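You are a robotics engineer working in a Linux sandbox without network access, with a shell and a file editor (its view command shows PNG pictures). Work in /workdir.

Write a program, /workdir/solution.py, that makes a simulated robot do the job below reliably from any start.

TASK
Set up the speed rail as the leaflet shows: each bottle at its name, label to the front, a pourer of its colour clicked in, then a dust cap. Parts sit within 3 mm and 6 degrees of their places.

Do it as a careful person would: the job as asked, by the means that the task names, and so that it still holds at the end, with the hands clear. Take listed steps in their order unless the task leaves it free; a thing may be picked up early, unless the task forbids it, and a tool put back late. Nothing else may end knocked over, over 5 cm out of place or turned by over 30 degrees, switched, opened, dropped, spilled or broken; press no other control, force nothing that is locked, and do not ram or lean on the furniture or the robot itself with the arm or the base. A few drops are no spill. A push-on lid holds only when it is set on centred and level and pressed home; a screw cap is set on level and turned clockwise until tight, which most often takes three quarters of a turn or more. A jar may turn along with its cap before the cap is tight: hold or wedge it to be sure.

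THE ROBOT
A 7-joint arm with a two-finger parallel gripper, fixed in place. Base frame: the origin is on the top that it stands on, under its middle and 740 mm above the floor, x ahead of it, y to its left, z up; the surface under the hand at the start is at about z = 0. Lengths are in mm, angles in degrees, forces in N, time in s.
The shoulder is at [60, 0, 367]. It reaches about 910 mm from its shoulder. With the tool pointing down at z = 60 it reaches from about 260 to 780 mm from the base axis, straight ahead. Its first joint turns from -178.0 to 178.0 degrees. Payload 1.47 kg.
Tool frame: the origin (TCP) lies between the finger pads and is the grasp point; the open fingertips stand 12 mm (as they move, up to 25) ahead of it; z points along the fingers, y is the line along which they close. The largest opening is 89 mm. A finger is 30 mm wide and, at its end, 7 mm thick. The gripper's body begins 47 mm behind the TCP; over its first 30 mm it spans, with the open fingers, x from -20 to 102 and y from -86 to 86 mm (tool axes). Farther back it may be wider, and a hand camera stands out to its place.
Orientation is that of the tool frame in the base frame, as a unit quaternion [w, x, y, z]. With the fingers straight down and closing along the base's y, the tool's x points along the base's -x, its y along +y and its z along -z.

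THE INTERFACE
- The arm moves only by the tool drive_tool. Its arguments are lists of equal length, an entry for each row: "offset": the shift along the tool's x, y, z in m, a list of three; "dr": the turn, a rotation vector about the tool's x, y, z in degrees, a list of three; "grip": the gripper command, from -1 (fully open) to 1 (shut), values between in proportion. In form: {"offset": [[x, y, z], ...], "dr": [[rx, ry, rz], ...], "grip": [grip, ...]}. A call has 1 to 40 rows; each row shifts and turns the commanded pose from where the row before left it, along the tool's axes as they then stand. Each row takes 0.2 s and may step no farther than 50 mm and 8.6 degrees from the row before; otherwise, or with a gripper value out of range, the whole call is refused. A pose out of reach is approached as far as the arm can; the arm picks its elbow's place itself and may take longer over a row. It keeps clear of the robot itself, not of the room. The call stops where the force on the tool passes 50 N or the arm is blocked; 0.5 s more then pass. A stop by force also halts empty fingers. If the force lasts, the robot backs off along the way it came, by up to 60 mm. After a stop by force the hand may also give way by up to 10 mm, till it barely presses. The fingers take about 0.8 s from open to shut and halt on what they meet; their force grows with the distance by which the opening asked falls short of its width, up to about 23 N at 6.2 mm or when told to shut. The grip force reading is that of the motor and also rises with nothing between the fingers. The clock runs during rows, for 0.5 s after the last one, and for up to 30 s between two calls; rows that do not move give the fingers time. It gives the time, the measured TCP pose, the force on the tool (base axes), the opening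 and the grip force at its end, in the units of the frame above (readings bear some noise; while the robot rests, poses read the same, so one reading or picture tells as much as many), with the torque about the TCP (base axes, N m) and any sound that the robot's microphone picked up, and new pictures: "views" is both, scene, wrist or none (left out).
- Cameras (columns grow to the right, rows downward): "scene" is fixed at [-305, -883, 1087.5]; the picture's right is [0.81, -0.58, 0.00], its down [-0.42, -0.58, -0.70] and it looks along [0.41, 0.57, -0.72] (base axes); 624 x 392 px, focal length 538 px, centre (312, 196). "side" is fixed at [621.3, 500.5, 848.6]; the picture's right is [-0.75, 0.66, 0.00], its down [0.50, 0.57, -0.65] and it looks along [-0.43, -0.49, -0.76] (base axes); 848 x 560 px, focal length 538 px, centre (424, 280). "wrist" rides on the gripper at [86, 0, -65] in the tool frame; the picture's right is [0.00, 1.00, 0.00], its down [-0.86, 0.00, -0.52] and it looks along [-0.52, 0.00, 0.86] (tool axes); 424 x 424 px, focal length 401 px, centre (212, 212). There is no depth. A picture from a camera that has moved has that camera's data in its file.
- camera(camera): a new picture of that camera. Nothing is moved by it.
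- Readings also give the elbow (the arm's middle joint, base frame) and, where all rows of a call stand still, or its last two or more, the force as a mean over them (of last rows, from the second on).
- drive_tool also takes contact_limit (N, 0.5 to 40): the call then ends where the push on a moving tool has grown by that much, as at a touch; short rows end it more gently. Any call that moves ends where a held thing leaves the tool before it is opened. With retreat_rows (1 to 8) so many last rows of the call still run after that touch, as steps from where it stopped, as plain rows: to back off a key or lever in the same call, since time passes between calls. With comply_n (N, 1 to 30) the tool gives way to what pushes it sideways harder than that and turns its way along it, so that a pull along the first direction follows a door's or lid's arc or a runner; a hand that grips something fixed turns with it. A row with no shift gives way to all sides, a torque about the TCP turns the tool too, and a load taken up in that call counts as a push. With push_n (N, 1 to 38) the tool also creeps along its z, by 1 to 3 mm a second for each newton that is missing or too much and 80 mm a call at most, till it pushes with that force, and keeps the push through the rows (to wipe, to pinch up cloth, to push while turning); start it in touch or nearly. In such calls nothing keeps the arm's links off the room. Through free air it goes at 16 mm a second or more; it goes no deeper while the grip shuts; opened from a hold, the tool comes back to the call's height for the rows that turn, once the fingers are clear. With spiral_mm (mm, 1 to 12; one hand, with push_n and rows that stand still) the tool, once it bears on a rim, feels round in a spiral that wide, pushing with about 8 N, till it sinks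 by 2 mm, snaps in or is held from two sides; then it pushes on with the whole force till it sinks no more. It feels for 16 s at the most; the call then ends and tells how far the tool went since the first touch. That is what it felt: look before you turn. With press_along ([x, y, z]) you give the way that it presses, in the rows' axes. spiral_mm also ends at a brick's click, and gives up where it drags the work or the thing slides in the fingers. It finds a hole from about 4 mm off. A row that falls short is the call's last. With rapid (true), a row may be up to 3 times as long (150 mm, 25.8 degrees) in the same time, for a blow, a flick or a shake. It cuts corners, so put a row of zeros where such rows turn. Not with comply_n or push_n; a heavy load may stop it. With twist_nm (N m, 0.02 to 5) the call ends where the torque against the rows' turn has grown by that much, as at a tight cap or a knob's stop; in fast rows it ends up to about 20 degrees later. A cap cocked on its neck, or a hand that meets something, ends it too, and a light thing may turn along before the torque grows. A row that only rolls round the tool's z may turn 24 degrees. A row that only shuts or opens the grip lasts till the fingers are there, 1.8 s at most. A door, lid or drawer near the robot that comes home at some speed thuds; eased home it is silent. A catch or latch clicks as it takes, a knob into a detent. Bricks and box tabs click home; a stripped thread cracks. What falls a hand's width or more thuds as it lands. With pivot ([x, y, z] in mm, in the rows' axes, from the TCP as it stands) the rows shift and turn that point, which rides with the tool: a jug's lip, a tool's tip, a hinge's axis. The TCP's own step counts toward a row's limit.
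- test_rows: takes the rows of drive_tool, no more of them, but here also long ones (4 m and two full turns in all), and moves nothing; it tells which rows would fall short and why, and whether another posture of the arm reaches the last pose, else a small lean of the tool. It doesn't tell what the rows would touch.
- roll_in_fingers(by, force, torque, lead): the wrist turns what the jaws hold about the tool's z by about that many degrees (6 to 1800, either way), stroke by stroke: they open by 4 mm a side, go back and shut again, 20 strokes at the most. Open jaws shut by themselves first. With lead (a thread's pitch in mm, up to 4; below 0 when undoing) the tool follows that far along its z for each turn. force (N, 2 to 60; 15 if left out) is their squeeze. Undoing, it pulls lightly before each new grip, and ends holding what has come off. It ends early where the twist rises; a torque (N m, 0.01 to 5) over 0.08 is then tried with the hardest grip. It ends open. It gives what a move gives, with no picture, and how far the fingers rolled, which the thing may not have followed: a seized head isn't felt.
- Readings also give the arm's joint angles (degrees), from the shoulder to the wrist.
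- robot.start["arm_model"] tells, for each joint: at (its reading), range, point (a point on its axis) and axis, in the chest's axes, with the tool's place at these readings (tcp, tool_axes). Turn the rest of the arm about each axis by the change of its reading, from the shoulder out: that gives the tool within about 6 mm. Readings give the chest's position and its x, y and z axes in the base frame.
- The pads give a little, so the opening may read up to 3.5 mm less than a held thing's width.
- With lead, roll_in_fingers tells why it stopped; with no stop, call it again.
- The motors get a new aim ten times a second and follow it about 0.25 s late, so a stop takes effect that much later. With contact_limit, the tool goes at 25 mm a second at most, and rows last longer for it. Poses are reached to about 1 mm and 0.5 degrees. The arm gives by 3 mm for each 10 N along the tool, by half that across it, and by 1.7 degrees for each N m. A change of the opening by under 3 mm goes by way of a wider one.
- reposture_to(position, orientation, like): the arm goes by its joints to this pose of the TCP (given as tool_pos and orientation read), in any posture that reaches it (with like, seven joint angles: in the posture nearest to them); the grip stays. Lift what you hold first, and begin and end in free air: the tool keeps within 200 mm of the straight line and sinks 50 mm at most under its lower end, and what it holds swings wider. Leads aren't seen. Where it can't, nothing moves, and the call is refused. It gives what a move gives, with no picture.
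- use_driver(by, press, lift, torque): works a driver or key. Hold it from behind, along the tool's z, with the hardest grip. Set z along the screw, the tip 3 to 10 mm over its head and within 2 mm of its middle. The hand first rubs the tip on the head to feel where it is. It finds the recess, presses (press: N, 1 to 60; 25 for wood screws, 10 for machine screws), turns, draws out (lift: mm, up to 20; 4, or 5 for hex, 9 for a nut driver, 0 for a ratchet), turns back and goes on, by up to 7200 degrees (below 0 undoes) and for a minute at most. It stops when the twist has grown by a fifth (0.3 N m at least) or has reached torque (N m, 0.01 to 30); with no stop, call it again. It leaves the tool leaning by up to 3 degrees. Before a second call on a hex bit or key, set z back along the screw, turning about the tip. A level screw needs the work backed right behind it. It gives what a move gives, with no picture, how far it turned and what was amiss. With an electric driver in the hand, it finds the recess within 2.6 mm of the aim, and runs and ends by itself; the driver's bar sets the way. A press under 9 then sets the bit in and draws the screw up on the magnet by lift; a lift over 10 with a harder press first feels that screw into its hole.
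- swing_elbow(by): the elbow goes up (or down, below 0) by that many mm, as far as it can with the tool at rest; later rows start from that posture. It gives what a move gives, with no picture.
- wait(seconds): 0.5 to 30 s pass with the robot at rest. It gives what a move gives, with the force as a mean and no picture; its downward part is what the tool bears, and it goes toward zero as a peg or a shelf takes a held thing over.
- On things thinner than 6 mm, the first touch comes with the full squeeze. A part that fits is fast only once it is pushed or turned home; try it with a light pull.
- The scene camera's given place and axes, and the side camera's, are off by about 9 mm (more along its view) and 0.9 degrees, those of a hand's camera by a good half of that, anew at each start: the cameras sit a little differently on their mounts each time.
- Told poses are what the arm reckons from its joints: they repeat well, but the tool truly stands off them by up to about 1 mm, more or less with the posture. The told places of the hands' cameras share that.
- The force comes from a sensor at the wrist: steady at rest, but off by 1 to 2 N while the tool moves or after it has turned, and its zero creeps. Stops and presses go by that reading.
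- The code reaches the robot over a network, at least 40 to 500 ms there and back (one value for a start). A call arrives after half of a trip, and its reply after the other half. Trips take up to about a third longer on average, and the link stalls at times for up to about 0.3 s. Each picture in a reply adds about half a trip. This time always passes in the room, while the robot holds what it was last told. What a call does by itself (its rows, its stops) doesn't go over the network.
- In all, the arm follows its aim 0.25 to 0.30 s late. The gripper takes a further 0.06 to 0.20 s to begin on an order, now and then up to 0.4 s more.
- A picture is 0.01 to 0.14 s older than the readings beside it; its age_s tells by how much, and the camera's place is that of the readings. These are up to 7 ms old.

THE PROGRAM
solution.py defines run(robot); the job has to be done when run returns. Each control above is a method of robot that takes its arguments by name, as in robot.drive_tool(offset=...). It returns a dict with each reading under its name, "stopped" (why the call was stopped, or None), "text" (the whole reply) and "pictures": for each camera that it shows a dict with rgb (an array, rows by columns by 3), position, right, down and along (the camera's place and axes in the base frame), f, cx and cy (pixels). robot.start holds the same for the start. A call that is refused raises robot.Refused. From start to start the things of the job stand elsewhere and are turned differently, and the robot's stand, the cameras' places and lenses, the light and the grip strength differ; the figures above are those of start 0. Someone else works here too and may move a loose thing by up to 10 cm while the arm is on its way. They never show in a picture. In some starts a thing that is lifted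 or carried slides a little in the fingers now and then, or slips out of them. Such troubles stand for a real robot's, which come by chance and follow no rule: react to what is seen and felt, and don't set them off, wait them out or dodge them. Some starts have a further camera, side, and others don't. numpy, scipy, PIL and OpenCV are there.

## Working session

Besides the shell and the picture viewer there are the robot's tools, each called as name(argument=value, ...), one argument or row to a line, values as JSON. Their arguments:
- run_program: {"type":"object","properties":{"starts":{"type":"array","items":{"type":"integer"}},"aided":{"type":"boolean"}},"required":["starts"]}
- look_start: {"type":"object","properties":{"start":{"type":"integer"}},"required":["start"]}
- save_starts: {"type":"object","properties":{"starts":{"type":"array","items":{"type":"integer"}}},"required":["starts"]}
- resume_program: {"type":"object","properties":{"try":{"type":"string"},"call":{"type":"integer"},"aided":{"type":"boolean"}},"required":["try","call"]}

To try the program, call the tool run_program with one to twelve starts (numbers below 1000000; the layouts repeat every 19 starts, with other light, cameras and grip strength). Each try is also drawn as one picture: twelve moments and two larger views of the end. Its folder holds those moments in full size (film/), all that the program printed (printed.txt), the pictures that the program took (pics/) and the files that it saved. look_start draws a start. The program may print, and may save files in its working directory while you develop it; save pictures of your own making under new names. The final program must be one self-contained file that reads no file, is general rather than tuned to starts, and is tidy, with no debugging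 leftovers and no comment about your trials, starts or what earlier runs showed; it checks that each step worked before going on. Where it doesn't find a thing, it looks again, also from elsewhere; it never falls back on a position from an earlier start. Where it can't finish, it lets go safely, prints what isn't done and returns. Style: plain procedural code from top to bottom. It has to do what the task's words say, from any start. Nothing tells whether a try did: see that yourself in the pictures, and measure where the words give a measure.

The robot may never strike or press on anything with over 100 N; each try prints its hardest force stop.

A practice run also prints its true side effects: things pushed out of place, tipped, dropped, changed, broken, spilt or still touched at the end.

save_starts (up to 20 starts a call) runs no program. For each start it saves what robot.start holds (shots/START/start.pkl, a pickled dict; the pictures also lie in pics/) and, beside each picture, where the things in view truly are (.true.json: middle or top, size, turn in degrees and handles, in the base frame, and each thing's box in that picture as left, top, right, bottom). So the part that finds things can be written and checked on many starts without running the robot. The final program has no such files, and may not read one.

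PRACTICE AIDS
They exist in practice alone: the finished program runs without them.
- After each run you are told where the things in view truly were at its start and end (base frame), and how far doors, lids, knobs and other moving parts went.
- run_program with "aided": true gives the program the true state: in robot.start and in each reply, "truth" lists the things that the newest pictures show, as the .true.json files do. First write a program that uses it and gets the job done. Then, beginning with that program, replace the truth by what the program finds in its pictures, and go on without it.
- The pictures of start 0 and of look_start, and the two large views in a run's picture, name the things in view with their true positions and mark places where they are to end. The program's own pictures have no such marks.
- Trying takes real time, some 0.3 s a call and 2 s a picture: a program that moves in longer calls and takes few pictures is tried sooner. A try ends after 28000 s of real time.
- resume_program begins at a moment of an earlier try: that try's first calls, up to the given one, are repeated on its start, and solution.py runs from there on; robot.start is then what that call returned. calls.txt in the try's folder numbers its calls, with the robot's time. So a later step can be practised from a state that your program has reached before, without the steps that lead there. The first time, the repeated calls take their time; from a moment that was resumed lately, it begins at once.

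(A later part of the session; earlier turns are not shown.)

View /workdir/tmp/sheet_scene0.png

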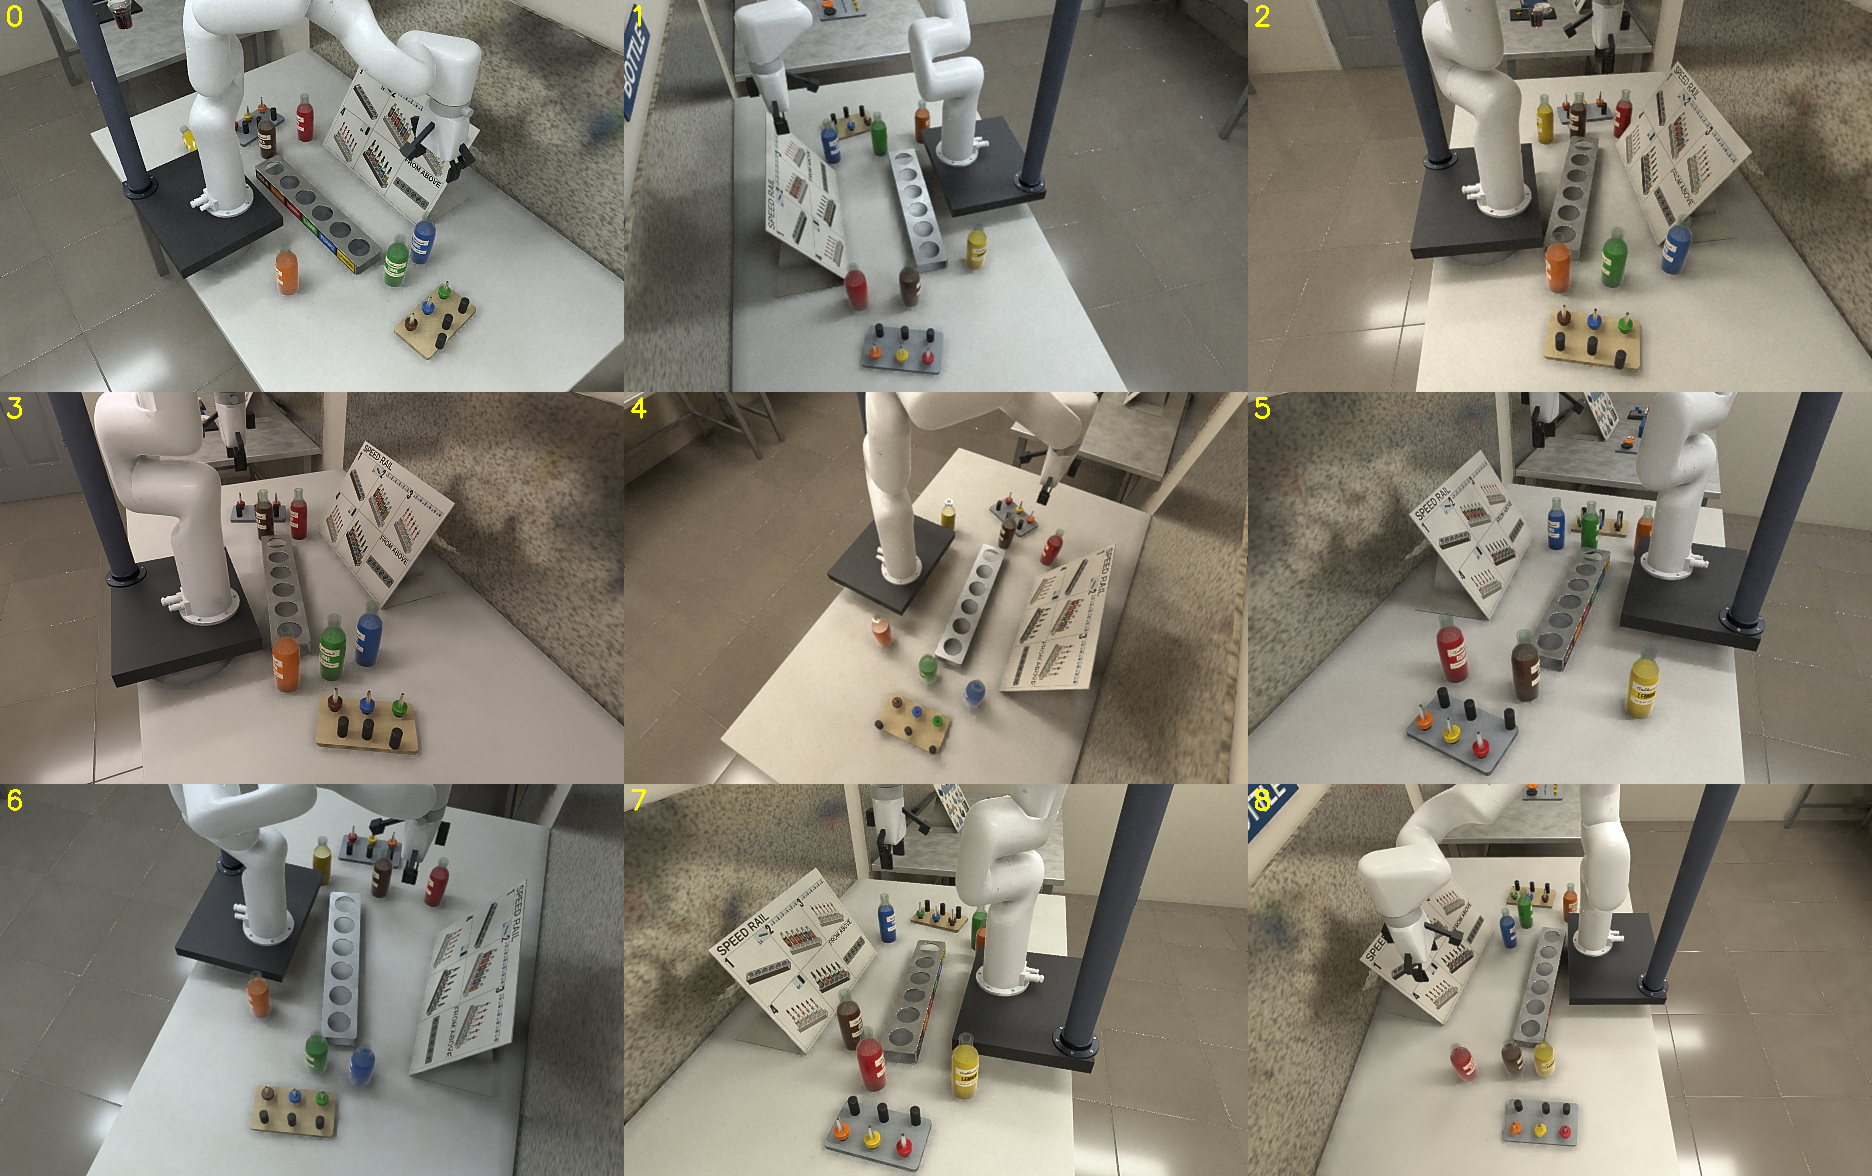

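View /workdir/tmp/sheet_scene1.png

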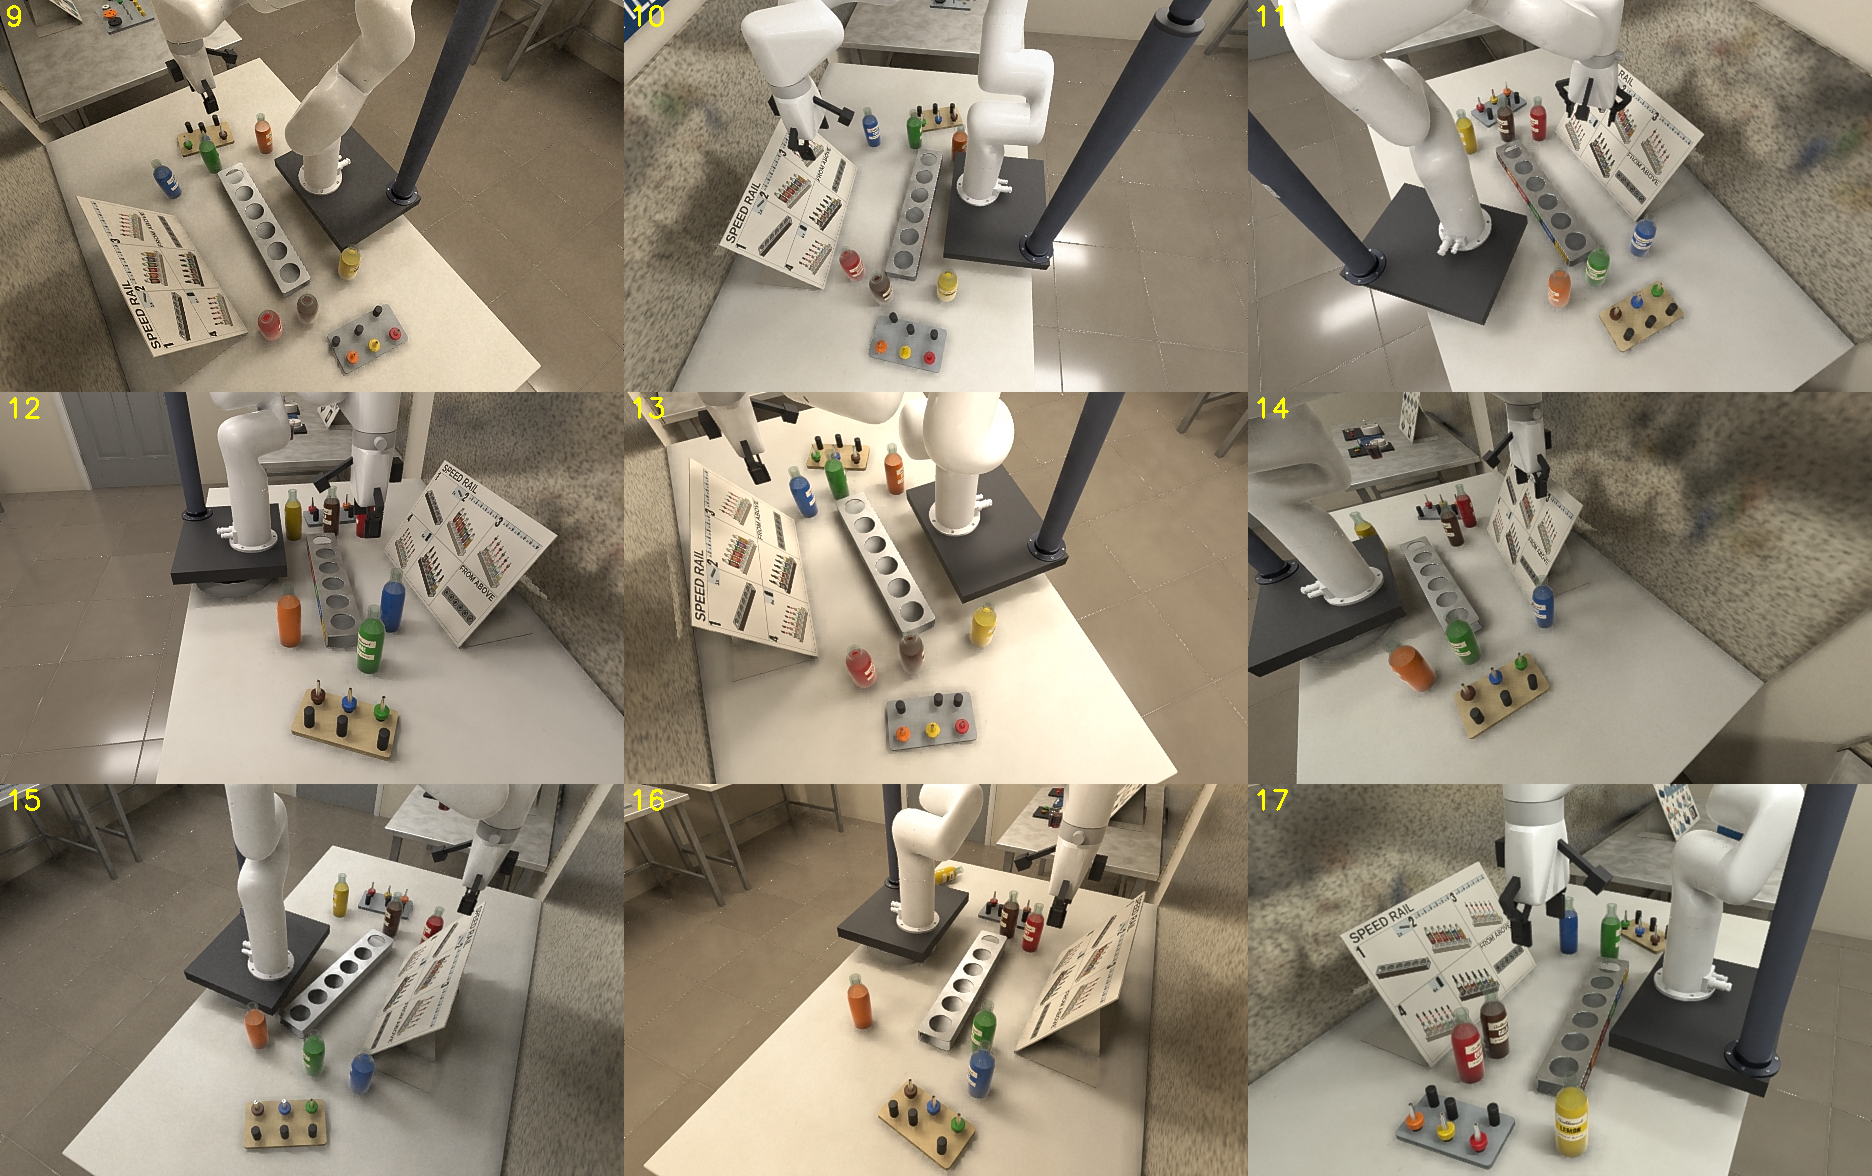

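```bash
cd /workdir; cat > tmp/a.py <<'E'
import json
for s in range(19):
    t=json.load(open(f'shots/{s}/pics/000_scene.true.json'))['things']
    print(s,'; '.join(f"{x['name'].replace(' pourer','').replace('dust ','')} {int(x['centre'][0])},{int(x['centre'][1])} y{int(x['yaw'])}"+(f" T{x['tilt']}" if x['tilt'] else '') for x in t if 'cap' in x['name'] or 'pourer' in x['name']))
E
python3 tmp/a.py; python3 -c "
from PIL import Image
im=Image.open('shots/1/pics/000_side.png').crop((230,80,480,340)).resize((1000,1040),Image.LANCZOS); im.save('tmp/z.png')"
```

```text
0 cap 246,-575 y161; cap 279,296 y-170; cap 325,289 y-79; cap 291,-550 y-82; cap 350,-542 y-82; cap 384,300 y-79; brown 224,-505 y-172; orange 374,352 y-169; red 256,329 y-169
1 cap 293,-360 y-79; cap 281,516 y-111; cap 337,494 y-111; cap 348,-368 y141; cap 394,-341 y-86; cap 393,473 y-111; brown 283,-308 y-169; orange 412,522 y159; red 300,565 y159
2 cap 151,-332 y-105; cap 278,475 y-85; cap 322,488 y-42; cap 209,-347 y-105; cap 255,-379 y134; cap 398,485 y-85; brown 165,-280 y165; orange 394,538 y-175; red 274,528 y-175
3 cap 227,-326 y66; cap 237,519 y-109; cap 294,500 y-109; cap 266,-346 y-116; cap 303,-379 y-153; cap 350,480 y-109; brown 235,-273 y154; orange 368,530 y161; red 255,570 y161
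4 cap 243,-414 y-123; cap 200,468 y-115; cap 255,428 y17; cap 318,-389 y-84; cap 395,-398 y-46; cap 308,417 y-115; brown 253,-343 y-174; orange 331,465 y155; red 222,516 y155
5 cap 224,-363 y-86; cap 289,475 y123; cap 365,476 y-101; cap 283,-359 y-86; cap 343,-355 y-86; cap 424,464 y-101; brown 220,-310 y-176; orange 434,517 y169; red 316,539 y169
6 cap 203,-441 y-79; cap 168,390 y-85; cap 228,395 y-85; cap 261,-429 y-79; cap 320,-417 y-79; cap 288,400 y-85; brown 192,-389 y-169; orange 283,453 y-175; red 163,443 y-175
7 cap 249,-428 y-102; cap 178,359 y101; cap 239,366 y-92; cap 307,-441 y-102; cap 366,-454 y-102; cap 299,364 y-92; brown 260,-376 y168; orange 300,417 y178; red 180,421 y178
8 cap 213,-346 y-98; cap 148,499 y-94; cap 199,497 y150; cap 272,-355 y-98; cap 331,-363 y-98; cap 268,490 y-94; brown 220,-294 y172; orange 272,543 y176; red 152,552 y176
9 cap 199,-441 y-82; cap 144,381 y146; cap 211,392 y-97; cap 253,-435 y-102; cap 290,-462 y61; cap 273,381 y25; brown 206,-370 y168; orange 261,431 y172; red 142,447 y172
10 cap 171,-395 y18; cap 138,405 y-95; cap 197,400 y-95; cap 235,-386 y-69; cap 291,-365 y-69; cap 245,378 y-154; brown 160,-358 y-159; orange 262,448 y175; red 142,458 y175
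11 cap -48,-436 y-135; cap 526,150 y-118; cap 595,113 y-41; cap -5,-478 y-135; cap 37,-520 y-135; cap 632,94 y-118; brown -11,-398 y135; orange 657,141 y152; red 551,197 y152
12 cap 146,-515 y-115; cap 260,259 y-85; cap 320,265 y-85; cap 201,-541 y-115; cap 265,-575 y130; cap 380,270 y-85; brown 168,-467 y155; orange 375,323 y-175; red 255,312 y-175
13 cap 183,-426 y-117; cap 234,402 y-106; cap 271,385 y-167; cap 232,-465 y-74; cap 290,-480 y-117; cap 349,368 y-106; brown 207,-379 y153; orange 364,419 y164; red 249,453 y164
14 cap 189,-423 y-91; cap 286,422 y-82; cap 352,393 y-123; cap 249,-424 y-91; cap 309,-425 y-91; cap 403,360 y-123; brown 190,-370 y179; orange 431,405 y147; red 330,470 y147
15 cap 245,-385 y-61; cap 171,473 y-84; cap 238,495 y86; cap 297,-356 y-61; cap 350,-327 y-61; cap 290,485 y-84; brown 219,-339 y-151; orange 285,538 y-174; red 165,526 y-174
16 cap 263,-517 y-103; cap 198,260 y-91; cap 240,265 y-133; cap 307,-517 y96; cap 380,-544 y-103; cap 322,268 y-33; brown 275,-466 y167; orange 319,310 y179; red 199,313 y179
17 cap 188,-334 y-115; cap 256,423 y-82; cap 327,446 y-51; cap 243,-360 y-115; cap 297,-385 y-115; cap 375,440 y-82; brown 211,-286 y155; orange 367,492 y-172; red 249,476 y-172
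18 cap 201,-315 y-103; cap 268,531 y173; cap 331,500 y-122; cap 260,-329 y-103; cap 318,-343 y-103; cap 364,474 y-130; brown 214,-264 y167; orange 410,513 y148; red 308,576 y148
```

```bash
cd /workdir; mkdir -p dev; cat > dev/base.py <<'E'
import numpy as np, cv2, pickle
from scipy.spatial.transform import Rotation as Rot

S = {}
def note(r):
    S['r'] = r
    S['p'] = np.array(r['tool_pos'], float)
    w, x, y, z = r['orientation']
    S['R'] = Rot.from_quat([x, y, z, w]).as_matrix()
    S['q'] = np.array(r['joint angles'], float)
    return r
def quat(R):
    x, y, z, w = Rot.from_matrix(R).as_quat()
    return [float(w), float(x), float(y), float(z)]
def unit(v):
    v = np.asarray(v, float); return v / np.linalg.norm(v)
CAM_P = np.array([86., 0, -65])
CAM_R = np.array([[0, 1, 0], [-0.856, 0, -0.517], [-0.517, 0, 0.856]]).T
def cam_pose(eye, target, down=(0, 0, -1)):
    a = unit(np.array(target, float) - eye)
    d = unit(np.array(down, float) - a * np.dot(down, a))
    Rc = np.array([np.cross(d, a), d, a]).T
    R = Rc @ CAM_R.T
    R = Rot.from_matrix(R).as_matrix()
    return np.array(eye, float) - R @ CAM_P, R
def down_R(yaw):
    return Rot.from_euler('z', yaw, degrees=True).as_matrix() @ np.diag([-1., 1, -1])
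def move(robot, p, R=None, grip=None, step=45, turn=8, **kw):
    if R is None: R = S['R']
    if grip is not None: S['g'] = grip
    p = np.array(p, float)
    rv = Rot.from_matrix(S['R'].T @ R).as_rotvec(degrees=True)
    n = int(max(1, np.ceil(np.linalg.norm(p - S['p']) / step), np.ceil(np.linalg.norm(rv) / turn)))
    d = (p - S['p']) / n
    off, Rk = [], S['R']
    for k in range(n):
        off.append((Rk.T @ d / 1000).tolist()); Rk = Rk @ Rot.from_rotvec(rv / n, degrees=True).as_matrix()
    r = note(robot.drive_tool(offset=off, dr=[(rv / n).tolist()] * n, grip=[S['g']] * n, **kw))
    print('move', np.round(p, 1), '->', r['tool_pos'], r['joint angles'], 'F', r['contact_force'], 'w', r['grip_width'], r['stopped'])
    return r
E
cat > dev/e1.py <<'E'
def run(robot):
    note(robot.start); S['g'] = -1
    def look(eye, t):
        p, R = cam_pose(eye, t, down=(0, 0, 1))
        r = move(robot, p, R)
        r = robot.camera(camera='wrist')
    move(robot, [380, -300, 400])
    r = move(robot, [380, -100, 400], views='wrist')
    print(r['text'])
    look([270, -100, 400], [500, -100, 130])
    for y in (-200, -100, 0):
        look([350, y, 330], [510, y, 190])
    for y in (0, -100, -200):
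        look([310, y, 260], [460, y, 80])
    move(robot, [330, -100, 330], down_R(0), views='wrist')
    r = move(robot, [280, -100, 250], down_R(0), views='both')
    print(r['text']); print(r.keys(), r['pictures'].keys())
    print([m for m in dir(robot) if not m.startswith('_')])
E
cat dev/base.py dev/e1.py > solution.py
```

```text
(no output)
```

run_program(
  starts=[0],
  aided=true,
)

```text
start 0: the program ran to its end; ended at 20 s after 18 calls; force stops 0; side effects: none; picture: runs/003_start0/film.png
truly, at the start (base frame, mm): speed rail middle [253.0, -99.0, 21.0], turned -88.0 degrees; cola syrup bottle middle [287.0, 180.0, 78.0], turned -76.0 degrees; dust cap middle [246.0, -575.0, 33.0], turned 161.0 degrees; orange syrup bottle middle [69.0, -249.0, 78.0], turned -124.0 degrees; dust cap middle [279.0, 296.0, 33.0], turned -170.0 degrees; berry syrup bottle middle [422.0, 179.0, 78.0], turned -112.0 degrees; dust cap middle [325.0, 289.0, 33.0], turned -79.0 degrees; lime syrup bottle middle [288.0, -379.0, 78.0], turned -60.0 degrees; dust cap middle [291.0, -550.0, 33.0], turned -82.0 degrees; tonic syrup bottle middle [385.0, -367.0, 78.0], turned -89.0 degrees; dust cap middle [350.0, -542.0, 33.0], turned -82.0 degrees; lemon syrup bottle middle [120.0, 336.0, 24.0], turned 175.0 degrees; dust cap middle [384.0, 300.0, 33.0], turned -79.0 degrees; brown pourer middle [224.0, -505.0, 37.0], turned -172.0 degrees; orange pourer middle [374.0, 352.0, 37.0], turned -169.0 degrees; red pourer middle [256.0, 329.0, 37.0], turned -169.0 degrees
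truly, at the end (base frame, mm): speed rail middle [253.0, -99.0, 21.0], turned -88.0 degrees; cola syrup bottle middle [287.0, 180.0, 78.0], turned -76.0 degrees; dust cap middle [246.0, -575.0, 33.0], turned 161.0 degrees; orange syrup bottle middle [69.0, -249.0, 78.0], turned -124.0 degrees; dust cap middle [279.0, 296.0, 33.0], turned -170.0 degrees; berry syrup bottle middle [422.0, 179.0, 78.0], turned -112.0 degrees; dust cap middle [325.0, 289.0, 33.0], turned -79.0 degrees; lime syrup bottle middle [288.0, -379.0, 78.0], turned -60.0 degrees; dust cap middle [291.0, -550.0, 33.0], turned -82.0 degrees; tonic syrup bottle middle [385.0, -367.0, 78.0], turned -89.0 degrees; dust cap middle [350.0, -542.0, 33.0], turned -82.0 degrees; lemon syrup bottle middle [120.0, 336.0, 24.0], turned 175.0 degrees; dust cap middle [384.0, 300.0, 33.0], turned -79.0 degrees; brown pourer middle [224.0, -505.0, 37.0], turned -172.0 degrees; orange pourer middle [374.0, 352.0, 37.0], turned -169.0 degrees; red pourer middle [256.0, 329.0, 37.0], turned -169.0 degrees
2.3, 113.8, -0.4, 74.2, 137.2] F [-0.1, 0.1, -0.2] w 88.8 None
move [ 380. -100.  400.] -> [380.4, -99.4, 400.1] [-31.6, -28.8, 11.5, 131.4, 5.5, 76.9, 157.4] F [0.0, -0.2, -0.1] w 88.8 None
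clock: 3.0
tool_pos: [380.4, -99.4, 400.1]
orientation: [0.0, 0.0, 1.0, -0.002]
contact_force: [0.0, -0.2, -0.1]
moment: [0.05, -0.01, 0.01]
grip_width: 88.8
grip_force: 0.1
joint angles: [-31.6, -28.8, 11.5, 131.4, 5.5, 76.9, 157.4]
elbow: [-17.0, 59.0, 648.0]
joints allow a turn about the tool's z of: [20.0, -360.0]
chest position: [0.0, -0.0, 367.1]
chest axes: [[1.0, 0.0, 0.0], [0.0, 1.0, 0.0], [0.0, 0.0, 1.0]]
move [ 365.4 -100.   349.7] -> [365.7, -100.7, 349.6] [-30.3, -38.2, 8.4, 148.3, 10.2, 61.6, 152.5] F [-0.3, -0.1, 0.0] w 88.8 None
move [ 451.7 -200.   294.2] -> [452.4, -199.3, 295.1] [-31.6, -12.9, 1.7, 141.3, 15.3, 37.2, 139.4] F [-0.3, 0.0, 0.0] w 88.8 None
move [ 451.7 -100.   294.2] -> [450.8, -100.2, 294.0] [-27.2, -21.7, 11.2, 149.5, 15.6, 35.7, 152.4] F [-0.3, -0.2, -0.1] w 88.8 None
move [451.7   0.  294.2] -> [451.7, -0.1, 293.7] [-22.4, -26.3, 22.8, 152.0, 17.4, 35.7, 167.1] F [-0.2, -0.1, 0.0] w 88.8 None
move [404.8   0.  208.7] -> [404.6, -0.4, 208.6] [-23.6, -19.8, 26.0, 159.4, 16.2, 30.6, 168.2] F [-0.3, -0.3, -0.2] w 88.8 None
move [ 404.8 -100.   208.7] -> [405.0, -99.4, 209.3] [-31.3, -15.2, 15.3, 156.2, 12.5, 31.0, 153.4] F [-0.1, 0.0, 0.0] w 88.8 None
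move [ 404.8 -200.   208.7] -> [404.9, -201.0, 208.7] [-37.8, -6.6, 6.3, 148.1, 10.3, 31.3, 140.2] F [-0.3, -0.1, 0.1] w 88.8 None
move [ 330. -100.  330.] -> [330.3, -99.4, 330.1] [-34.1, -37.8, 12.1, 148.6, 7.4, 68.9, 152.9] F [0.1, 0.0, 0.0] w 88.8 None
move [ 280. -100.  250.] -> [279.9, -100.8, 250.2] [-34.3, -44.3, 10.0, 166.0, 8.3, 58.2, 148.6] F [-0.2, -0.1, -0.2] w 88.8 None
clock: 19.7
tool_pos: [279.9, -100.8, 250.2]
orientation: [0.0, 0.0, 1.0, 0.001]
contact_force: [-0.2, -0.1, -0.2]
moment: [0.02, -0.02, 0.01]
grip_width: 88.8
grip_force: 0.0
joint angles: [-34.3, -44.3, 10.0, 166.0, 8.3, 58.2, 148.6]
elbow: [-73.2, 102.1, 612.9]
joints allow a turn about the tool's z of: [30.0, -360.0]
chest position: [0.0, -0.0, 367.1]
chest axes: [[1.0, 0.0, 0.0], [0.0, 1.0, 0.0], [0.0, 0.0, 1.0]]
dict_keys(['stopped', 'text', 'clock', 'tool_pos', 'orientation', 'contact_force', 'moment', 'grip_width', 'grip_force', 'joint angles', 'elbow', "joints allow a turn about the tool's z of", 'chest position', 'chest axes', 'truth', 'pictures']) dict_keys(['scene', 'wrist'])
['Refused', 'start']
```

```bash
cd /workdir; ls runs/003_start0 runs/003_start0/pics; cat > dev/mont.py <<'E'
import sys, glob, numpy as np, cv2
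# usage: mont.py out cols scale files...
out, cols, sc = sys.argv[1], int(sys.argv[2]), float(sys.argv[3])
ims=[]
for f in sys.argv[4:]:
    im=cv2.imread(f); im=cv2.resize(im,None,fx=sc,fy=sc,interpolation=cv2.INTER_CUBIC if sc>1 else cv2.INTER_AREA)
    cv2.putText(im,f.split('/')[-1][:-4],(3,14),0,0.5,(0,255,255),1)
    ims.append(im)
h=max(i.shape[0] for i in ims); w=max(i.shape[1] for i in ims)
ims=[cv2.copyMakeBorder(i,0,h-i.shape[0],0,w-i.shape[1],0) for i in ims]
while len(ims)%cols: ims.append(np.zeros_like(ims[0]))
cv2.imwrite(out,np.vstack([np.hstack(ims[r:r+cols]) for r in range(0,len(ims),cols)]))
E
python3 dev/mont.py tmp/m.png 3 1.5 $(ls runs/003_start0/pics/*wrist.png | sed -n '3,8p'); python3 dev/mont.py tmp/m2.png 2 1.6 $(ls runs/003_start0/pics/*wrist.png | sed -n '1,2p;9,10p')
```

```text
runs/003_start0:
calls.txt
film
film.png
pics
printed.txt
solution.py

runs/003_start0/pics:
000_scene.json
000_scene.png
000_side.json
000_side.png
000_wrist.json
000_wrist.png
002_wrist.json
002_wrist.png
004_wrist.json
004_wrist.png
007_wrist.json
007_wrist.png
009_wrist.json
009_wrist.png
011_wrist.json
011_wrist.png
014_wrist.json
014_wrist.png
016_wrist.json
016_wrist.png
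018_wrist.json
018_wrist.png
019_wrist.json
019_wrist.png
021_scene.json
021_scene.png
021_wrist.json
021_wrist.png
```

View /workdir/tmp/m.png

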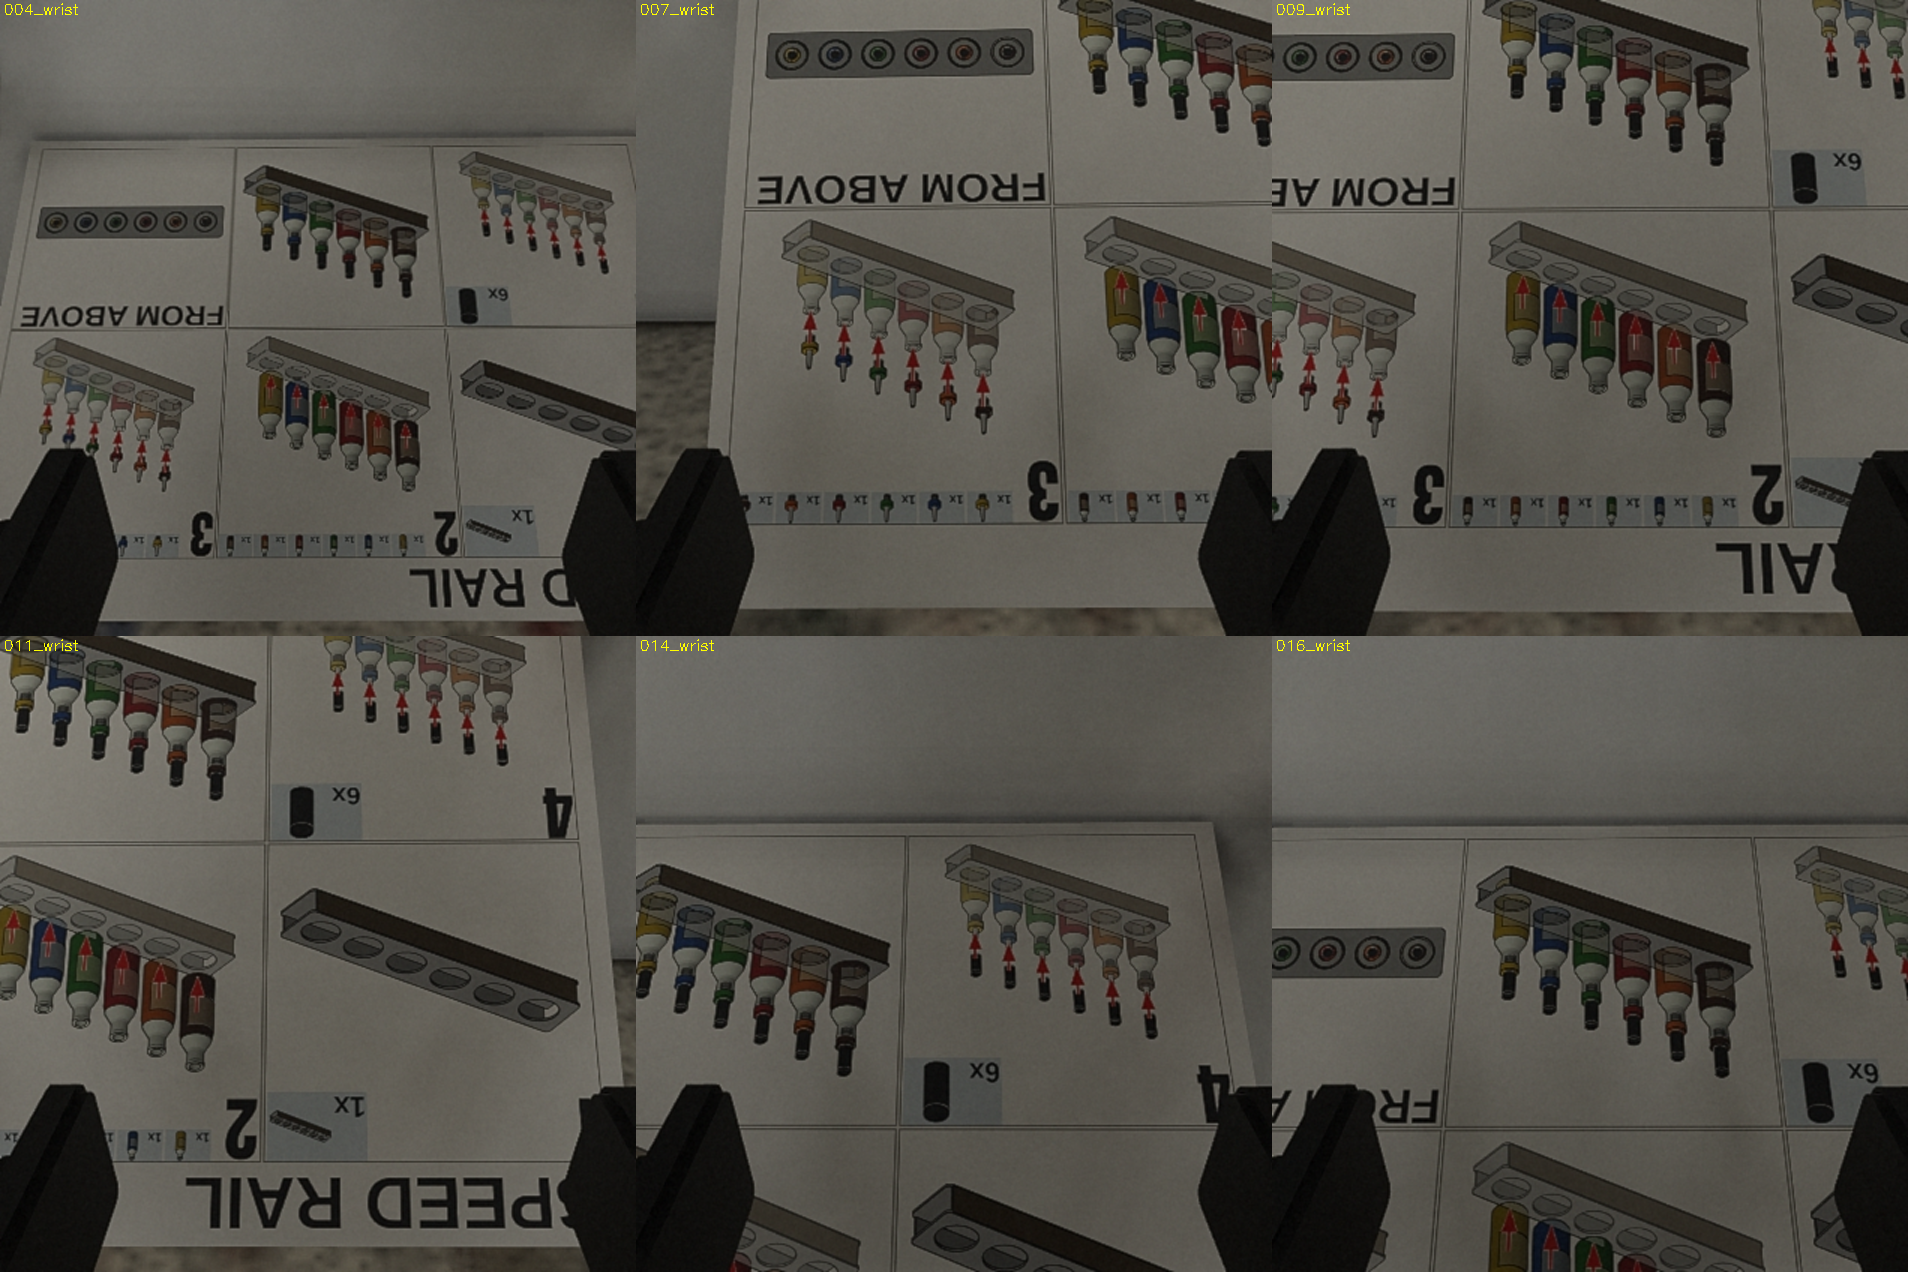

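View /workdir/tmp/m2.png

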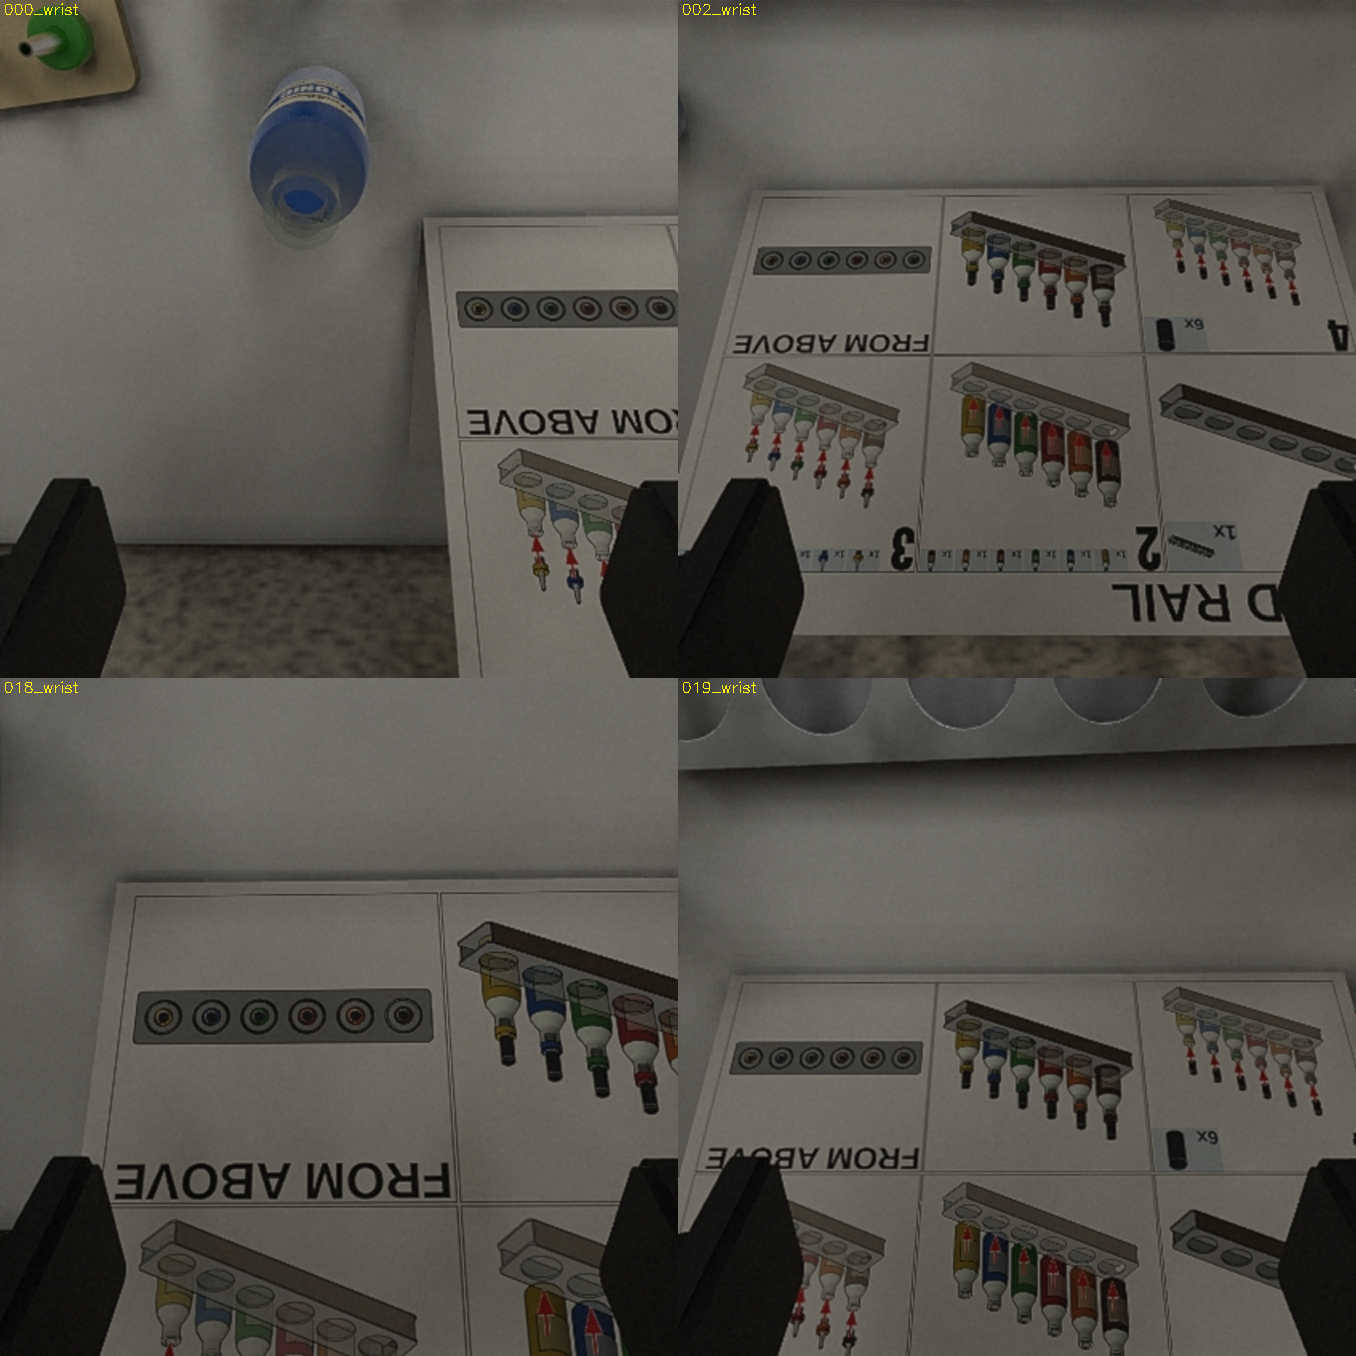

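```bash
cd /workdir; cat >> dev/base.py <<'E'
def test(robot, p, R):
    rv = Rot.from_matrix(S['R'].T @ R).as_rotvec(degrees=True)
    return robot.test_rows(offset=[(S['R'].T @ (np.array(p) - S['p']) / 1000).tolist()], dr=[rv.tolist()], grip=[S['g']])
def look(robot, eye, t):
    p, R = cam_pose(eye, t, down=(0, 0, 1))
    move(robot, p, R)
    return robot.camera(camera='wrist')
E
cat > dev/e1.py <<'E'
def run(robot):
    note(robot.start); S['g'] = -1
    move(robot, [380, -300, 330])
    # bottle from the side
    look(robot, [200, -420, 260], [288, -379, 100])
    move(robot, [300, -420, 330], down_R(-60))
    look(robot, [250, -440, 300], [285, -520, 30])
    move(robot, [200, -480, 300], down_R(-20))
    look(robot, [110, -470, 150], [224, -505, 40])
    look(robot, [80, -470, 110], [224, -505, 60])
    move(robot, [200, -480, 330], down_R(-20))
    move(robot, [330, -200, 330], down_R(-120))
    r = move(robot, [300, 0, 300], down_R(-180), views='both')
    print(test(robot, [215, 0, 150], down_R(-180)))
    for yaw in (-180, -135, -90, -60, -30, -8):
        move(robot, [300, 0, 300], down_R(yaw))
        for x in (190, 215, 240):
            for z in (160, 260):
                print(yaw, x, z, test(robot, [x, 0, z], down_R(yaw))['text'][:330])
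    move(robot, [300, 0, 300], down_R(-170))
    move(robot, [220, -100, 250], down_R(-180), views='both')
    move(robot, [220, -100, 150], down_R(-180), views='both')
E
cat dev/base.py dev/e1.py > solution.py
```

```text
(no output)
```

run_program(
  starts=[0],
  aided=true,
)

```text
start 0: the program ran to its end; ended at 37 s after 60 calls; force stops 0; side effects: none; picture: runs/004_start0/film.png
truly, at the start (base frame, mm): speed rail middle [253.0, -99.0, 21.0], turned -88.0 degrees; cola syrup bottle middle [287.0, 180.0, 78.0], turned -76.0 degrees; dust cap middle [246.0, -575.0, 33.0], turned 161.0 degrees; orange syrup bottle middle [69.0, -249.0, 78.0], turned -124.0 degrees; dust cap middle [279.0, 296.0, 33.0], turned -170.0 degrees; berry syrup bottle middle [422.0, 179.0, 78.0], turned -112.0 degrees; dust cap middle [325.0, 289.0, 33.0], turned -79.0 degrees; lime syrup bottle middle [288.0, -379.0, 78.0], turned -60.0 degrees; dust cap middle [291.0, -550.0, 33.0], turned -82.0 degrees; tonic syrup bottle middle [385.0, -367.0, 78.0], turned -89.0 degrees; dust cap middle [350.0, -542.0, 33.0], turned -82.0 degrees; lemon syrup bottle middle [120.0, 336.0, 24.0], turned 175.0 degrees; dust cap middle [384.0, 300.0, 33.0], turned -79.0 degrees; brown pourer middle [224.0, -505.0, 37.0], turned -172.0 degrees; orange pourer middle [374.0, 352.0, 37.0], turned -169.0 degrees; red pourer middle [256.0, 329.0, 37.0], turned -169.0 degrees
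truly, at the end (base frame, mm): speed rail middle [253.0, -99.0, 21.0], turned -88.0 degrees; cola syrup bottle middle [287.0, 180.0, 78.0], turned -76.0 degrees; dust cap middle [246.0, -575.0, 33.0], turned 161.0 degrees; orange syrup bottle middle [69.0, -249.0, 78.0], turned -124.0 degrees; dust cap middle [279.0, 296.0, 33.0], turned -170.0 degrees; berry syrup bottle middle [422.0, 179.0, 78.0], turned -112.0 degrees; dust cap middle [325.0, 289.0, 33.0], turned -79.0 degrees; lime syrup bottle middle [288.0, -379.0, 78.0], turned -60.0 degrees; dust cap middle [291.0, -550.0, 33.0], turned -82.0 degrees; tonic syrup bottle middle [385.0, -367.0, 78.0], turned -89.0 degrees; dust cap middle [350.0, -542.0, 33.0], turned -82.0 degrees; lemon syrup bottle middle [120.0, 336.0, 24.0], turned 175.0 degrees; dust cap middle [384.0, 300.0, 33.0], turned -79.0 degrees; brown pourer middle [224.0, -505.0, 37.0], turned -172.0 degrees; orange pourer middle [374.0, 352.0, 37.0], turned -169.0 degrees; red pourer middle [256.0, 329.0, 37.0], turned -169.0 degrees
 robot's body; short by 66.0 mm and 0.0 degrees; no clear posture reaches the last pose from here; it does with the tool turned by [-4.0, 14.0, 0.0] degrees about the base axes)
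-30 190 260 would fall short: row 1 (row 1: the arm would meet the robot's body; short by 33.0 mm and 0.0 degrees; no clear posture reaches the last pose from here; it does with the tool turned by [-13.0, 8.0, 0.0] degrees about the base axes)
-30 215 160 would fall short: row 1 (row 1: the arm would meet the robot's body; short by 47.0 mm and 0.0 degrees; another posture of the arm reaches the last pose)
-30 215 260 every row is in reach
-30 240 160 would fall short: row 1 (row 1: the arm would meet the robot's body; short by 26.0 mm and 0.0 degrees; another posture of the arm reaches the last pose)
-30 240 260 every row is in reach
move [300.   0. 300.] -> [299.7, -0.5, 299.7] [94.8, 98.0, -131.5, 152.7, 55.3, 115.0, 125.3] F [-0.3, 0.2, -0.1] w 88.8 None
-8 190 160 would fall short: row 1 (row 1: the arm would meet the robot's body; short by 67.0 mm and 0.0 degrees; no clear posture reaches the last pose from here; it does with the tool turned by [-18.0, 24.0, 0.0] degrees about the base axes)
-8 190 260 would fall short: row 1 (row 1: the arm would meet the robot's body; short by 58.0 mm and 0.0 degrees; no clear posture reaches the last pose from here; it does with the tool turned by [-18.0, 24.0, 0.0] degrees about the base axes)
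-8 215 160 would fall short: row 1 (row 1: the arm would meet the robot's body; short by 47.0 mm and 0.0 degrees; no clear posture reaches the last pose from here; it does with the tool turned by [-9.0, 12.0, 0.0] degrees about the base axes)
-8 215 260 would fall short: row 1 (row 1: the arm would meet the robot's body; short by 32.0 mm and 0.0 degrees; no clear posture reaches the last pose from here; it does with the tool turned by [2.0, 15.0, 0.0] degrees about the base axes)
-8 240 160 would fall short: row 1 (row 1: the arm would meet the robot's body; short by 26.0 mm and 0.0 degrees; another posture of the arm reaches the last pose)
-8 240 260 every row is in reach
move [300.   0. 300.] -> [299.5, -1.4, 301.1] [72.1, 117.7, -139.7, 149.2, 59.1, 138.1, 175.2] F [-0.7, 0.1, 0.3] w 88.8 None
move [ 220. -100.  250.] -> [298.2, -3.2, 301.1] [71.8, 117.6, -139.7, 149.3, 58.9, 138.1, 175.6] F [-0.7, 0.3, 0.2] w 88.8 None
move [ 220. -100.  150.] -> [297.4, -3.9, 301.0] [71.8, 117.6, -139.6, 149.4, 58.8, 138.0, 175.5] F [-0.7, 0.2, 0.4] w 88.8 None
```

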